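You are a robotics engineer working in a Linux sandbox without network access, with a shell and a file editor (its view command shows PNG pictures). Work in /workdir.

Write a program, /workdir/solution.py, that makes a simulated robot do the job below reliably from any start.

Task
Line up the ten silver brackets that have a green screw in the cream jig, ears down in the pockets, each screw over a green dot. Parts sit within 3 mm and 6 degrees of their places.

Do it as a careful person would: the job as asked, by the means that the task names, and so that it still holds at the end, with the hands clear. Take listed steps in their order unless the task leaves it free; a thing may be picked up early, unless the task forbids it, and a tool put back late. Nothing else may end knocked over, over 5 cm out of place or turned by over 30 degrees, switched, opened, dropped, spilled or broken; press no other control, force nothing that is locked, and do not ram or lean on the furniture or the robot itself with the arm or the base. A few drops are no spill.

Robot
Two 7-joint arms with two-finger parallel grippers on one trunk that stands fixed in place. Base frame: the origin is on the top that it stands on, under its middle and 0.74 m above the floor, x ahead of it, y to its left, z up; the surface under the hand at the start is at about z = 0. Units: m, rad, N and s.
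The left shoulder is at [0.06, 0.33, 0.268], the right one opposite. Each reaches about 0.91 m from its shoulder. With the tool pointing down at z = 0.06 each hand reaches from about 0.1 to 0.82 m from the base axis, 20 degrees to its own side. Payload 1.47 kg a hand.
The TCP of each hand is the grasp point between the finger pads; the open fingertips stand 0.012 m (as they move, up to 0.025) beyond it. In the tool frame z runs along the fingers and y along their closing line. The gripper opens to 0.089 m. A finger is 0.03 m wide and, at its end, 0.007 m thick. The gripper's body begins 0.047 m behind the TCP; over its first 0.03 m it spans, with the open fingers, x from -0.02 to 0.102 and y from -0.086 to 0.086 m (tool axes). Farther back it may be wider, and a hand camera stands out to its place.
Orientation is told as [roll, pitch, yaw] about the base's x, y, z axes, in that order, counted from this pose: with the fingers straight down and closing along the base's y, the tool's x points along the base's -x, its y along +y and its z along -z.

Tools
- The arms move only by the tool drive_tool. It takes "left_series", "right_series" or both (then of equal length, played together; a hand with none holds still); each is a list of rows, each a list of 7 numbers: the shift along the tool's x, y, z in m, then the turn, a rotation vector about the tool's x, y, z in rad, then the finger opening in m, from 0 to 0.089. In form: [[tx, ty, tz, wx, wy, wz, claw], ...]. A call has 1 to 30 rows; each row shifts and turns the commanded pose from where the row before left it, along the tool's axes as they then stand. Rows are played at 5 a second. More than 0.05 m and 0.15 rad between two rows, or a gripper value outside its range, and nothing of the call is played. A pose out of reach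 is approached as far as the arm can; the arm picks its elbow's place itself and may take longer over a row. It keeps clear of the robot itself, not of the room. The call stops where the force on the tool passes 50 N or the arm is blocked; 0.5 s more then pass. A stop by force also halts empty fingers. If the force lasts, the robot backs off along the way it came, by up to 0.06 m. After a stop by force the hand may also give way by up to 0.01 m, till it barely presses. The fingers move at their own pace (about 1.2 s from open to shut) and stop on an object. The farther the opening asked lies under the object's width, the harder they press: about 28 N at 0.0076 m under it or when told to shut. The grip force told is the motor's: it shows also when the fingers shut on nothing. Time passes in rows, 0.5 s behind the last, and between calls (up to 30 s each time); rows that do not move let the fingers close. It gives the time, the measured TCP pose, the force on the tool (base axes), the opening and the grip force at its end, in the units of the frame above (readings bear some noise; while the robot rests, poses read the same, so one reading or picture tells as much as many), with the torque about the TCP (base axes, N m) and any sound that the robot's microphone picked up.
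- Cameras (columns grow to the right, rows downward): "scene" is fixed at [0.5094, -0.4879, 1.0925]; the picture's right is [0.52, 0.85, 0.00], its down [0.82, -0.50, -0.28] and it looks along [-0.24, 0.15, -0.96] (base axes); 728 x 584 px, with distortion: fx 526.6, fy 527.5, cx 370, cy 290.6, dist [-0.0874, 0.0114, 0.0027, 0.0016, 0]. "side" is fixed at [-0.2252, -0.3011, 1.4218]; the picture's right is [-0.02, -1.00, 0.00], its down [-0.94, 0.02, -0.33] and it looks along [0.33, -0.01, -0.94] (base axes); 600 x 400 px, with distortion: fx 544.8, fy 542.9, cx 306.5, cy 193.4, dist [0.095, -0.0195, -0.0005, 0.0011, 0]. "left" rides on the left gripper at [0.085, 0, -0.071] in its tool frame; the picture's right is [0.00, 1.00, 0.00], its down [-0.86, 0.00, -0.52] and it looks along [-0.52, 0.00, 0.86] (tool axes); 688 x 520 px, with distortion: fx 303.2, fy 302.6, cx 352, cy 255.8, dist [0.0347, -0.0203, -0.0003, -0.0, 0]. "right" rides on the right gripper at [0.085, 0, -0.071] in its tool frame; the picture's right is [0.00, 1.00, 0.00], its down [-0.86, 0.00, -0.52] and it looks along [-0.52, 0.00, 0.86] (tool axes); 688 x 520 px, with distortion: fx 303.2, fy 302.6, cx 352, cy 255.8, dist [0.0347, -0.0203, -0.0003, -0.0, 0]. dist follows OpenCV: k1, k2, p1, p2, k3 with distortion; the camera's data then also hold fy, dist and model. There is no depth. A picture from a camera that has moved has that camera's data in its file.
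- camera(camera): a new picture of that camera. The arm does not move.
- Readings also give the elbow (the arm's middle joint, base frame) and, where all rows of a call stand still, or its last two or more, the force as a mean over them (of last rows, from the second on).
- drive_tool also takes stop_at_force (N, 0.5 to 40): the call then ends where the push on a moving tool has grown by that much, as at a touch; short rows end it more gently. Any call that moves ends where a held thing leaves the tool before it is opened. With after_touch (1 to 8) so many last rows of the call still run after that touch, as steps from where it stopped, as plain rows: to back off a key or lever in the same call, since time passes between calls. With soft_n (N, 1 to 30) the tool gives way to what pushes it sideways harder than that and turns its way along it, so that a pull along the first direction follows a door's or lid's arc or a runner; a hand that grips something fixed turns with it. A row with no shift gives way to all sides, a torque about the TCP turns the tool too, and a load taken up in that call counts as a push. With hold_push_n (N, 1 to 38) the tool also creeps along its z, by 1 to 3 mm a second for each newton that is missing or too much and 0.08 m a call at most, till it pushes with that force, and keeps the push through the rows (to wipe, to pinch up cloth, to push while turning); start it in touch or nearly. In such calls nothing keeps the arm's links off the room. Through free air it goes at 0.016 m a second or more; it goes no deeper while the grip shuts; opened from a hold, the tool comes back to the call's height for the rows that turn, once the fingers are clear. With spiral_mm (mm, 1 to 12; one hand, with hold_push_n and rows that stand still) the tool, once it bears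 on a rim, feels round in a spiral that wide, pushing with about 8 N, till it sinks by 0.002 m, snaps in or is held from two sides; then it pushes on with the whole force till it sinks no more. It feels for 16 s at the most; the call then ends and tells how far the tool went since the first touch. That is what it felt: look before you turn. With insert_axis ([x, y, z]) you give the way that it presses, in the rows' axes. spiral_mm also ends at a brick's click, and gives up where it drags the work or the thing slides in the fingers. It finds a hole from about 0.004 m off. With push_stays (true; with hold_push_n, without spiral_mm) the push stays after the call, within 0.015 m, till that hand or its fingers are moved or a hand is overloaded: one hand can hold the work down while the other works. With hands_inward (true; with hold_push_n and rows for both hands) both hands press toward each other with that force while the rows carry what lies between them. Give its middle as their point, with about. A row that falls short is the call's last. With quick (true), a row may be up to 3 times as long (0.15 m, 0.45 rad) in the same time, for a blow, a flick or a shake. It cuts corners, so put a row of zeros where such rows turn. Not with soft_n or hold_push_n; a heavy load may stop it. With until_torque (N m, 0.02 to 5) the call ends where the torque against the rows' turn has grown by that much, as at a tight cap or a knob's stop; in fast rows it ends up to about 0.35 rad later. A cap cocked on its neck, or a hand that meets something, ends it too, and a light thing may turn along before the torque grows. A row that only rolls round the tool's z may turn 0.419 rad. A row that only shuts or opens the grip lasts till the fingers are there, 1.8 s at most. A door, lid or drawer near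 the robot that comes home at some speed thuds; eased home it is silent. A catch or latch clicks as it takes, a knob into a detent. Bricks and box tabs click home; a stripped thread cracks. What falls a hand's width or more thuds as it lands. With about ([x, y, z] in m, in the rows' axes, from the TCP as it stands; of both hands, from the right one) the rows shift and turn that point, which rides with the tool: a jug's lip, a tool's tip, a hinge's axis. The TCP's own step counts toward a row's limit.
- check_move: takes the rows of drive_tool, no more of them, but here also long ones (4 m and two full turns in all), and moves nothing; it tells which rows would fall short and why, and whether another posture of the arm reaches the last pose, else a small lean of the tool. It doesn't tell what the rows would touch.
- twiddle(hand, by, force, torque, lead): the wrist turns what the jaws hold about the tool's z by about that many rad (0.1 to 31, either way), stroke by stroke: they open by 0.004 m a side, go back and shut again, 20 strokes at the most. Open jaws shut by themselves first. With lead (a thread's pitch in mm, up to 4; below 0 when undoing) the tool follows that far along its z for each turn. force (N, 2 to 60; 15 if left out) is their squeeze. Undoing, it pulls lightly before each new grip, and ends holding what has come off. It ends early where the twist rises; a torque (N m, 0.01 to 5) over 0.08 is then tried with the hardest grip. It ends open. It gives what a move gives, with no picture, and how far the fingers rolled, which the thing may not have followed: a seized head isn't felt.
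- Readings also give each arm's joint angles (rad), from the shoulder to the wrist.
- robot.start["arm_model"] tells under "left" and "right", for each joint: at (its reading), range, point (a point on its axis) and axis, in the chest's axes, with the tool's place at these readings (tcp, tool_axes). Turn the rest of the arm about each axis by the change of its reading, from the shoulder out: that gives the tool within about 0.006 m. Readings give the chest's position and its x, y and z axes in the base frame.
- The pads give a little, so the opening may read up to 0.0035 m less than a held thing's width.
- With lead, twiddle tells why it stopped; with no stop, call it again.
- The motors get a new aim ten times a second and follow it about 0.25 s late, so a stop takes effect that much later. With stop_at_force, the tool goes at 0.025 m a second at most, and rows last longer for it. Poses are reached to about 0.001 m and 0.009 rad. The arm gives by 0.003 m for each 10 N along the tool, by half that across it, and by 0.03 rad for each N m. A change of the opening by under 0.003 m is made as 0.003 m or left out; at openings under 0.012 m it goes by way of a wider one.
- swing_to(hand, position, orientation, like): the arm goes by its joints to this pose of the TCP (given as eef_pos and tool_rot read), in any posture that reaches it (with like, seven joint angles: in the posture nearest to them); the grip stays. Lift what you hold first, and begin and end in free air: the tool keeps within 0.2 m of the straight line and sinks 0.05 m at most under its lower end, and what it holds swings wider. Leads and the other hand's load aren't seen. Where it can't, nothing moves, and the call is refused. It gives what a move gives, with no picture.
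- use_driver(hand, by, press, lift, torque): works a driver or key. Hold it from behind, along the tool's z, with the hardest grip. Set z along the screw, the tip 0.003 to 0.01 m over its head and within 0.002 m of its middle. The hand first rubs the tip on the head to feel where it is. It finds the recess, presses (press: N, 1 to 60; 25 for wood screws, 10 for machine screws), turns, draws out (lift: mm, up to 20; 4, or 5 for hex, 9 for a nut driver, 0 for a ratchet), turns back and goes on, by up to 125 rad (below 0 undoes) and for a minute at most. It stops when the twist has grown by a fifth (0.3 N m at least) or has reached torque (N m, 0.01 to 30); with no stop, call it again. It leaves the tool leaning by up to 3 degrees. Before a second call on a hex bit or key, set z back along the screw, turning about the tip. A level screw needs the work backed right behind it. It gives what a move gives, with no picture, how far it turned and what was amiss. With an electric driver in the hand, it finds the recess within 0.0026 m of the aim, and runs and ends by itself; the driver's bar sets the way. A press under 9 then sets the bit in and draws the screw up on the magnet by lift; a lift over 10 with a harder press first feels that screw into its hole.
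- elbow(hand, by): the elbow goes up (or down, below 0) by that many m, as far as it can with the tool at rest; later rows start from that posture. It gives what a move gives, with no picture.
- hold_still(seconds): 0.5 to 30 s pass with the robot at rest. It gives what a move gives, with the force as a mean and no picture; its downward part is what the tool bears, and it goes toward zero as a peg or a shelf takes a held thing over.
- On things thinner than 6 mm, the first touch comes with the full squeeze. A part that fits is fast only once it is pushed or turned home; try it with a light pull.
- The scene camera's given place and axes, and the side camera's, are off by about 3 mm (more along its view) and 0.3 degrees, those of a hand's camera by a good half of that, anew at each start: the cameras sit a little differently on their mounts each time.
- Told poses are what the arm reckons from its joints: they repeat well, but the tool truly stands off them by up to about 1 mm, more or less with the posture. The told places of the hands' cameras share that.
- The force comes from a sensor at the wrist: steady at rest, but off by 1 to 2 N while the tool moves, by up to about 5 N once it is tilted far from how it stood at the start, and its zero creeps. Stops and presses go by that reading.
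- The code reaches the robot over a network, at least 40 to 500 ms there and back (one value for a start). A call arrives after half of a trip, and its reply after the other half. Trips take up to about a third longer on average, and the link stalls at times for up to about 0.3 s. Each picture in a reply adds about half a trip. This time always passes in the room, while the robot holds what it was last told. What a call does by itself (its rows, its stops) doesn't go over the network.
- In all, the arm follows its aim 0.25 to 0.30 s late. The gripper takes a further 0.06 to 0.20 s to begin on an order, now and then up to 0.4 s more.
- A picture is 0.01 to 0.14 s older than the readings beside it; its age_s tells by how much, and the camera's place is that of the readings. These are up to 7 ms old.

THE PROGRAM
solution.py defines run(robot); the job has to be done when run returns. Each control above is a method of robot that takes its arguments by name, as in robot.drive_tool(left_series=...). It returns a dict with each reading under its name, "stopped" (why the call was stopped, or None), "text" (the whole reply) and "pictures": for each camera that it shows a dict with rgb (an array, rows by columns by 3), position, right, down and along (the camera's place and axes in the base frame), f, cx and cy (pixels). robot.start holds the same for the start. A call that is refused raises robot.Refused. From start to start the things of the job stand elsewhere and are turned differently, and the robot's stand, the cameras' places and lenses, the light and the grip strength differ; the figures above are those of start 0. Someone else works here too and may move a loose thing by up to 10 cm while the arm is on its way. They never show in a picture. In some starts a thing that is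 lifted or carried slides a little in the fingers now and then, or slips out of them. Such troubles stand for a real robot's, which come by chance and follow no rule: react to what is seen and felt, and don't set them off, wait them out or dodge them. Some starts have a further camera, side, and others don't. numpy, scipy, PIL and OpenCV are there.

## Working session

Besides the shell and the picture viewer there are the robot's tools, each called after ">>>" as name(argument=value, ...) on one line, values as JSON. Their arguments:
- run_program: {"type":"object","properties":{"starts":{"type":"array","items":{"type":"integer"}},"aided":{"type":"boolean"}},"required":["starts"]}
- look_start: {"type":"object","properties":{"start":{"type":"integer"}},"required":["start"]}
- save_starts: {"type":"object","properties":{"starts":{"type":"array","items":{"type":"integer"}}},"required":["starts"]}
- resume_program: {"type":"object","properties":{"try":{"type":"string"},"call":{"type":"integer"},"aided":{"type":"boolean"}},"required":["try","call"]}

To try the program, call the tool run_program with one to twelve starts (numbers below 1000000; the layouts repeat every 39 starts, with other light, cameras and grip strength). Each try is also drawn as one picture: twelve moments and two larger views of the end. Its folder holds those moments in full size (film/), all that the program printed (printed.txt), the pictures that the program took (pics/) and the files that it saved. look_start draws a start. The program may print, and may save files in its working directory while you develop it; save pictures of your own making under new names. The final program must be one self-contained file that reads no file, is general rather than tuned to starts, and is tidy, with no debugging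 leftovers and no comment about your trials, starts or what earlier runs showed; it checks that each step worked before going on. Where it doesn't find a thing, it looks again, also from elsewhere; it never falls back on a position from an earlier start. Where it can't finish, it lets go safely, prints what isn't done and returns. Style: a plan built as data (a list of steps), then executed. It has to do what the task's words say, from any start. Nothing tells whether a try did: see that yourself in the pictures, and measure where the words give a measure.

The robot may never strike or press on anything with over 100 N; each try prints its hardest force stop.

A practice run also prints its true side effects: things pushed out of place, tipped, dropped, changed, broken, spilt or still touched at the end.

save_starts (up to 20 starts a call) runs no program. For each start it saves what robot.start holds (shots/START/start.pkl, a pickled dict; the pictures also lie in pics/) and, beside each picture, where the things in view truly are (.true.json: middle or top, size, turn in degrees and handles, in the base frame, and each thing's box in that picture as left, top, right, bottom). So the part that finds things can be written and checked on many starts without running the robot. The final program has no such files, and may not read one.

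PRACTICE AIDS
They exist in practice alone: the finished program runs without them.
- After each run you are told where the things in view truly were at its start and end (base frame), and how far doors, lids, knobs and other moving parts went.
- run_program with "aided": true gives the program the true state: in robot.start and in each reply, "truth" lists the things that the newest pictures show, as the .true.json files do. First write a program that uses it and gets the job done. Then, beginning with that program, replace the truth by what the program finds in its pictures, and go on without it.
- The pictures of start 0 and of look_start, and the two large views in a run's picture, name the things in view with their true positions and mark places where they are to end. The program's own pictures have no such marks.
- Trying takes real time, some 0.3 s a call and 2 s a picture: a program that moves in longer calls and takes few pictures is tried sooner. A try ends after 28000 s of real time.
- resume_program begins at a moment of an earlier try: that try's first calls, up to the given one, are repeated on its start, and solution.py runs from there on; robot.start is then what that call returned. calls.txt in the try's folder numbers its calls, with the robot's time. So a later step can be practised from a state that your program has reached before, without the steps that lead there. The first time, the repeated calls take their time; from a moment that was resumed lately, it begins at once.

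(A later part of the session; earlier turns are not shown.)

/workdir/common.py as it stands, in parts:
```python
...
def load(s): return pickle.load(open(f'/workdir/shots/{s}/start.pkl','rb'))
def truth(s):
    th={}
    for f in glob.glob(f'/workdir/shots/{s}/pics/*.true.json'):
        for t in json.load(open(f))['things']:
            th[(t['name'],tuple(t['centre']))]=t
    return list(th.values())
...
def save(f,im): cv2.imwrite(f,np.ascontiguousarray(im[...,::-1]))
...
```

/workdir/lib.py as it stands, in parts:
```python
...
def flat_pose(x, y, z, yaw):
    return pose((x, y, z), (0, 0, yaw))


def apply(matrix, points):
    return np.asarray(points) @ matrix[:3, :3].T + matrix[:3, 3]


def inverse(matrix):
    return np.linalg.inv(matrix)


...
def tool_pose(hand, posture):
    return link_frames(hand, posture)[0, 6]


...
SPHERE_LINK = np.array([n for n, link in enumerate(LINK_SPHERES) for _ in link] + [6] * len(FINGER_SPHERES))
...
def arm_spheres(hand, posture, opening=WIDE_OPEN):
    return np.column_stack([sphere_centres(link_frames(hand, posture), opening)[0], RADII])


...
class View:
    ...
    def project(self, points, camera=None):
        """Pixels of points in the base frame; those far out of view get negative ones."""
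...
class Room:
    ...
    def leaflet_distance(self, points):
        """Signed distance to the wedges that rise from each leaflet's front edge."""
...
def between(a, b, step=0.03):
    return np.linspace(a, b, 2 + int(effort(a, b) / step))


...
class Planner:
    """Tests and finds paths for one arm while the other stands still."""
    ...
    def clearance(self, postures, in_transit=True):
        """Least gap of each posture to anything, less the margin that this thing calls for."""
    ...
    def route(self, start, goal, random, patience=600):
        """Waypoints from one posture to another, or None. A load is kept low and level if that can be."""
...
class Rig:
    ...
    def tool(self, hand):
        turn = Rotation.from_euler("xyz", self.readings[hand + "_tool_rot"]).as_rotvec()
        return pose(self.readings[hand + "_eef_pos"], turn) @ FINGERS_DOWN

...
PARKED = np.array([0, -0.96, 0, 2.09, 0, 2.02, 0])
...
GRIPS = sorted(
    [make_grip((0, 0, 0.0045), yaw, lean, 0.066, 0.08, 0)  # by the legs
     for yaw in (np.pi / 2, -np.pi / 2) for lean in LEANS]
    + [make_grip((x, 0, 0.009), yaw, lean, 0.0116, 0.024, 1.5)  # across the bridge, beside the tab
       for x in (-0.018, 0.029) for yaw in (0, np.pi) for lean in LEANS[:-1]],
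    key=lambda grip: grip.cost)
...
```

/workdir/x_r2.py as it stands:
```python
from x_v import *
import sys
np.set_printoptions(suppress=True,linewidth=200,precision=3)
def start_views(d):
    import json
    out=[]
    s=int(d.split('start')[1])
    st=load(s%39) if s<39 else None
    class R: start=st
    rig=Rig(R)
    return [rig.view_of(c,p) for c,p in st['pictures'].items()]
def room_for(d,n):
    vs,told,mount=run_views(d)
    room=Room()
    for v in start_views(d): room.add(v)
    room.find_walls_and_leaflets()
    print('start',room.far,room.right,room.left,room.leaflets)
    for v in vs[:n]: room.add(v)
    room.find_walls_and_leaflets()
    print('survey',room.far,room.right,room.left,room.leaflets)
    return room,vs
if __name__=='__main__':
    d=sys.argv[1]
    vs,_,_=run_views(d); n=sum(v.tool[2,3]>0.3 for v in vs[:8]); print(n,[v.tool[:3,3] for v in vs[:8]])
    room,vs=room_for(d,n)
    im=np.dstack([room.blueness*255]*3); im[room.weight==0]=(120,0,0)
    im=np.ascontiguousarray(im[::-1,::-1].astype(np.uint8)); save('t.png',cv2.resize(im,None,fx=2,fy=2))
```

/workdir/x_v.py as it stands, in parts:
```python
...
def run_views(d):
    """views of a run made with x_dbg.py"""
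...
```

View /workdir/t.png

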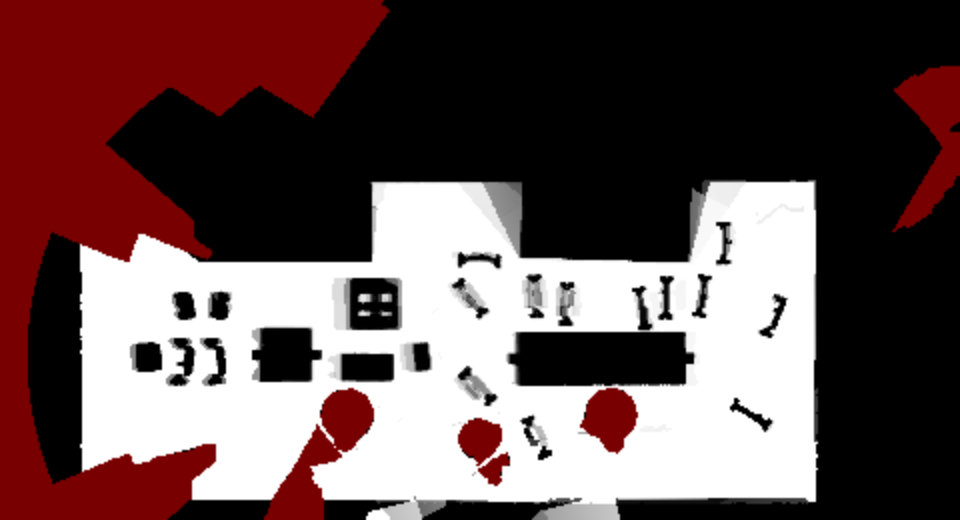

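```bash
cd /workdir && cat > x_r3.py <<'EOF'
from x_r2 import *
d='012_start7'
room,vs=room_for(d,6)
raw,_,_=pickle.load(open(f'runs/{d}/views.pkl','rb'))
q34,q35=raw[34]['posture']['right'],raw[35]['posture']['right']
print(q34,q35)
grip=[g for g in GRIPS[:2] if abs((vs[35].tool@inverse(g.tool))[0,0]-1)<0.1][0]
P=Planner(room,'right',arm_spheres('left',PARKED),0.0672,inverse(grip.tool))
def show(path,n=1):
    for a,b in zip(path,path[1:]):
        for q in between(a,b,0.2):
            S=arm_spheres('right',q,0.067); ld=room.leaflet_distance(S[:,:3])-S[:,3]
            T=tool_pose('right',q)
            print(q.round(2),T[:3,3].round(3),'tilt',np.degrees(np.arccos(-T[2,2])).round(),'leaf',ld.min().round(3),SPHERE_LINK[ld.argmin()],'clr',P.clearance(q).round(3))
        print()
qa=np.array([1.78,0.23,-2.38,2.4,-1.38,-0.1,0.8])
print('first'); show([q34,qa])
for seed in range(2):
    path=P.route(qa,q35,np.random.default_rng(seed)); print('second',len(path)); show(path)
EOF
python3 x_r3.py | tail -n +28
```

```text
[ 1.826 -0.501 -2.353  2.042 -0.497  0.794  1.346] [ 2.314  0.583 -2.124  2.878 -2.388 -0.75   1.073]
first
[ 1.83 -0.5  -2.35  2.04 -0.5   0.79  1.35] [ 0.49  -0.608  0.07 ] tilt 0.0 leaf 0.038 6 clr [0.021]
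[ 1.82 -0.4  -2.36  2.09 -0.62  0.67  1.27] [ 0.505 -0.632  0.104] tilt 12.0 leaf 0.055 6 clr [0.023]
[ 1.81 -0.29 -2.36  2.14 -0.75  0.54  1.19] [ 0.519 -0.644  0.142] tilt 22.0 leaf 0.056 6 clr [0.022]
[ 1.81 -0.19 -2.36  2.2  -0.88  0.41  1.11] [ 0.532 -0.643  0.18 ] tilt 32.0 leaf 0.047 6 clr [0.021]
[ 1.8  -0.08 -2.37  2.25 -1.    0.28  1.03] [ 0.542 -0.632  0.214] tilt 40.0 leaf 0.043 6 clr [0.021]
[ 1.79  0.02 -2.37  2.3  -1.13  0.16  0.96] [ 0.548 -0.61   0.241] tilt 46.0 leaf 0.044 6 clr [0.021]
[ 1.79  0.13 -2.38  2.35 -1.25  0.03  0.88] [ 0.549 -0.581  0.26 ] tilt 50.0 leaf 0.035 6 clr [0.017]
[ 1.78  0.23 -2.38  2.4  -1.38 -0.1   0.8 ] [ 0.543 -0.548  0.27 ] tilt 53.0 leaf 0.04 6 clr [0.021]

second 3
[ 1.78  0.23 -2.38  2.4  -1.38 -0.1   0.8 ] [ 0.543 -0.548  0.27 ] tilt 53.0 leaf 0.04 6 clr [0.021]
[ 1.86  0.3  -2.37  2.47 -1.55 -0.19  0.85] [ 0.534 -0.472  0.24 ] tilt 50.0 leaf 0.035 6 clr [0.019]
[ 1.93  0.36 -2.35  2.55 -1.73 -0.29  0.9 ] [ 0.505 -0.404  0.206] tilt 45.0 leaf 0.044 6 clr [0.021]
[ 2.01  0.43 -2.34  2.62 -1.9  -0.38  0.96] [ 0.46  -0.35   0.171] tilt 38.0 leaf 0.057 6 clr [0.021]

[ 2.01  0.43 -2.34  2.62 -1.9  -0.38  0.96] [ 0.46  -0.35   0.171] tilt 38.0 leaf 0.057 6 clr [0.021]
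[ 2.08  0.47 -2.29  2.69 -2.02 -0.47  0.98] [ 0.408 -0.293  0.135] tilt 30.0 leaf 0.072 6 clr [0.021]
[ 2.16  0.5  -2.23  2.75 -2.14 -0.56  1.01] [ 0.343 -0.257  0.105] tilt 21.0 leaf 0.105 6 clr [0.021]
[ 2.24  0.54 -2.18  2.81 -2.27 -0.66  1.04] [ 0.271 -0.242  0.082] tilt 11.0 leaf 0.145 6 clr [0.021]
[ 2.31  0.58 -2.12  2.88 -2.39 -0.75  1.07] [ 0.2   -0.247  0.069] tilt 0.0 leaf 0.199 6 clr [0.016]

second 3
[ 1.78  0.23 -2.38  2.4  -1.38 -0.1   0.8 ] [ 0.543 -0.548  0.27 ] tilt 53.0 leaf 0.04 6 clr [0.021]
[ 1.84  0.28 -2.35  2.45 -1.52 -0.19  0.83] [ 0.541 -0.475  0.247] tilt 50.0 leaf 0.032 6 clr [0.016]
[ 1.9   0.34 -2.31  2.51 -1.66 -0.27  0.87] [ 0.524 -0.407  0.219] tilt 47.0 leaf 0.036 6 clr [0.021]
[ 1.96  0.39 -2.28  2.56 -1.8  -0.36  0.9 ] [ 0.492 -0.35   0.188] tilt 41.0 leaf 0.044 6 clr [0.021]
[ 2.01  0.45 -2.25  2.62 -1.94 -0.44  0.94] [ 0.447 -0.305  0.158] tilt 35.0 leaf 0.056 6 clr [0.021]

[ 2.01  0.45 -2.25  2.62 -1.94 -0.44  0.94] [ 0.447 -0.305  0.158] tilt 35.0 leaf 0.056 6 clr [0.021]
[ 2.11  0.49 -2.21  2.71 -2.09 -0.55  0.98] [ 0.371 -0.258  0.117] tilt 24.0 leaf 0.09 6 clr [0.021]
[ 2.21  0.54 -2.17  2.79 -2.24 -0.65  1.03] [ 0.286 -0.239  0.086] tilt 12.0 leaf 0.137 6 clr [0.021]
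[ 2.31  0.58 -2.12  2.88 -2.39 -0.75  1.07] [ 0.2   -0.247  0.069] tilt 0.0 leaf 0.199 6 clr [0.016]
```

```bash
cd /workdir && cat > x_r4.py <<'EOF'
from x_v import *
vs,told,mount=run_views('012_start7')
ims=[]
def wedge(v,c,yaw):
    im=v.rgb.astype(np.uint8).copy()
    T=flat_pose(c[0],c[1],0,np.radians(yaw+90))
    hx,hy,h=0.0965,0.21,0.265
    def line(a,b,col):
        p=v.project(apply(T,np.linspace(a,b,40)))
        for q in p:
            if q[0]>0: cv2.circle(im,tuple(q.round().astype(int).tolist()),1,col,-1)
    for s in (1,-1):
        line((-hx,s*hy,0),(hx,s*hy,h),(255,0,0)); line((hx,s*hy,0),(hx,s*hy,h),(255,0,0)); line((hx,s*hy,0),(-hx,s*hy,0),(255,0,0))
    line((hx,hy,h),(hx,-hy,h),(255,0,0));line((-hx,hy,0),(-hx,-hy,0),(255,0,0))
    return im
for i in (2,5,28,34):
    ims.append(wedge(vs[i],(0.542,-0.318),-92))
save('t.png',np.vstack([np.hstack(ims[:2]),np.hstack(ims[2:])]))
EOF
python3 x_r4.py; ls runs/012_start7/film
```

```text
00_0s.png
01_38s.png
02_79s.png
03_104s.png
04_148s.png
05_206s.png
06_284s.png
07_392s.png
08_538s.png
09_631s.png
10_737s.png
11_839s.png
```

View /workdir/t.png

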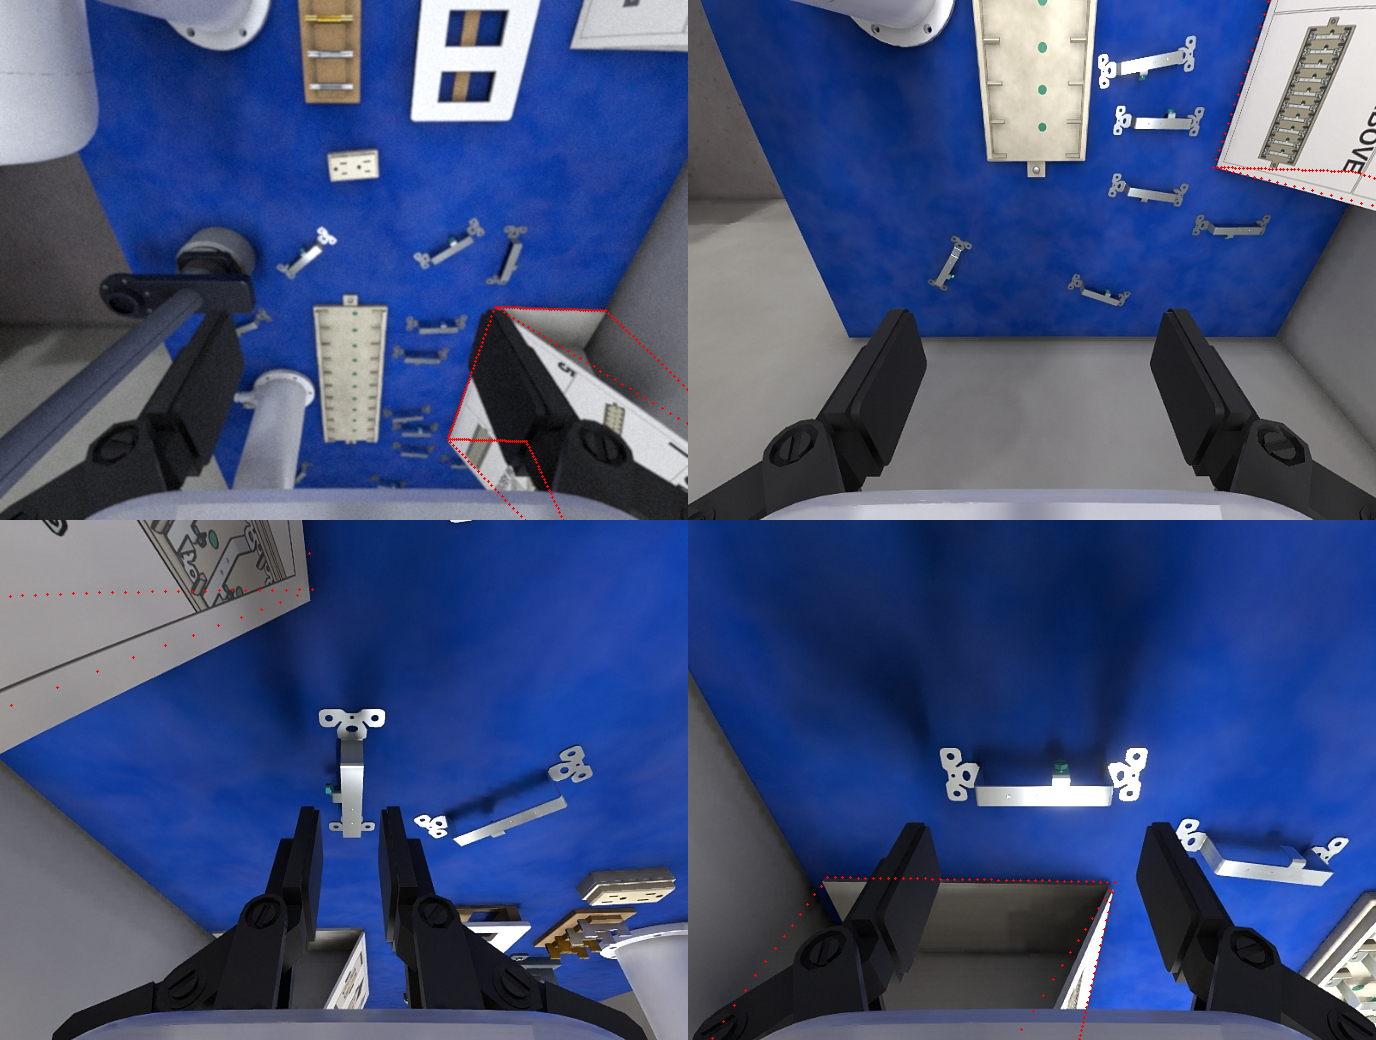

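```bash
cd /workdir && cat > x_r4.py <<'EOF'
from x_v import *
vs,told,mount=run_views('012_start7')
raw,_,_=pickle.load(open('runs/012_start7/views.pkl','rb'))
from x_r2 import start_views
ims=[]
def wedge(v,c,yaw,top=0.134):
    im=v.rgb.astype(np.uint8).copy()
    T=flat_pose(c[0],c[1],0,np.radians(yaw+90))
    hx,hy,h=0.0965,0.21,0.265
    def line(a,b,col):
        p=v.project(apply(T,np.linspace(a,b,30)))
        for q in p:
            if q[0]>0: cv2.circle(im,tuple(q.round().astype(int).tolist()),1,col,-1)
    for s in (1,-1):
        line((-hx,s*hy,0),(top-hx,s*hy,h),(255,0,0)); line((hx,s*hy,0),(top-hx,s*hy,h),(255,255,0)); line((hx,s*hy,0),(-hx,s*hy,0),(255,0,0))
    line((top-hx,hy,h),(top-hx,-hy,h),(255,0,0));line((-hx,hy,0),(-hx,-hy,0),(255,0,0))
    return cv2.resize(im,(688,520))
for v in (vs[2],vs[3],vs[34],start_views('012_start7')[0]):
    ims.append(wedge(v,(0.542,-0.318),-92))
save('t.png',np.vstack([np.hstack(ims[:2]),np.hstack(ims[2:])]))
EOF
python3 x_r4.py; python3 - <<'EOF'
from common import *
for s in range(39):
    print(s,[(t['centre'],t['size'],t['yaw'],t.get('tilt')) for t in truth(s) if 'leaflet' in t['name']])
EOF
```

```text
0 [([0.624, -0.396, 0.133], [0.42, 0.193, 0.265], -90.0, 0)]
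1 [([0.647, 0.021, 0.133], [0.42, 0.193, 0.265], -90.0, 0)]
2 [([0.639, -0.107, 0.133], [0.42, 0.193, 0.265], -90.0, 0)]
3 [([0.625, -0.118, 0.133], [0.42, 0.193, 0.265], -91.0, 0)]
4 [([0.639, -0.107, 0.133], [0.42, 0.193, 0.265], -90.0, 0)]
5 [([0.639, -0.101, 0.133], [0.42, 0.193, 0.265], -88.0, 0)]
6 [([0.582, -0.371, 0.133], [0.42, 0.193, 0.265], -87.0, 0)]
7 [([0.541, -0.318, 0.133], [0.42, 0.193, 0.265], -92.0, 0)]
8 [([0.639, -0.107, 0.133], [0.42, 0.193, 0.265], -90.0, 0)]
9 [([0.592, -0.004, 0.133], [0.42, 0.193, 0.265], -90.0, 0)]
10 [([0.591, -0.048, 0.133], [0.42, 0.193, 0.265], -89.0, 0)]
11 [([0.64, -0.026, 0.133], [0.42, 0.193, 0.265], -90.0, 0)]
12 [([0.643, 0.014, 0.133], [0.42, 0.193, 0.265], -91.0, 0)]
13 [([0.636, -0.134, 0.133], [0.42, 0.193, 0.265], -90.0, 0)]
14 [([0.626, -0.027, 0.133], [0.42, 0.193, 0.265], -91.0, 0)]
15 [([0.647, -0.035, 0.133], [0.42, 0.193, 0.265], -91.0, 0)]
16 []
17 []
18 [([0.589, -0.057, 0.133], [0.42, 0.193, 0.265], -90.0, 0)]
19 [([0.646, -0.02, 0.133], [0.42, 0.193, 0.265], -90.0, 0)]
20 [([0.642, -0.031, 0.133], [0.42, 0.193, 0.265], -90.0, 0)]
21 [([0.648, 0.027, 0.133], [0.42, 0.193, 0.265], -89.0, 0)]
22 [([0.639, -0.107, 0.133], [0.42, 0.193, 0.265], -90.0, 0)]
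23 [([0.64, 0.008, 0.133], [0.42, 0.193, 0.265], -89.0, 0)]
24 [([0.642, -0.273, 0.133], [0.42, 0.193, 0.265], -89.0, 0)]
25 [([0.639, -0.013, 0.133], [0.42, 0.193, 0.265], -92.0, 0)]
26 [([0.629, -0.013, 0.133], [0.42, 0.193, 0.265], -92.0, 0)]
27 [([0.592, -0.115, 0.133], [0.42, 0.193, 0.265], -92.0, 0)]
28 [([0.638, -0.279, 0.133], [0.42, 0.193, 0.265], -92.0, 0)]
29 [([0.634, -0.024, 0.133], [0.42, 0.193, 0.265], -89.0, 0)]
30 [([0.581, -0.105, 0.133], [0.42, 0.193, 0.265], -91.0, 0)]
31 [([0.589, -0.157, 0.133], [0.42, 0.193, 0.265], -90.0, 0)]
32 [([0.645, -0.017, 0.133], [0.42, 0.193, 0.265], -91.0, 0)]
33 [([0.65, -0.152, 0.133], [0.42, 0.193, 0.265], -90.0, 0)]
34 [([0.639, -0.207, 0.133], [0.42, 0.193, 0.265], -90.0, 0)]
35 [([0.585, -0.078, 0.133], [0.42, 0.193, 0.265], -88.0, 0)]
36 [([0.536, -0.306, 0.133], [0.42, 0.193, 0.265], -90.0, 0)]
37 [([0.643, -0.228, 0.133], [0.42, 0.193, 0.265], -91.0, 0)]
38 [([0.639, -0.007, 0.133], [0.42, 0.193, 0.265], -90.0, 0)]
```

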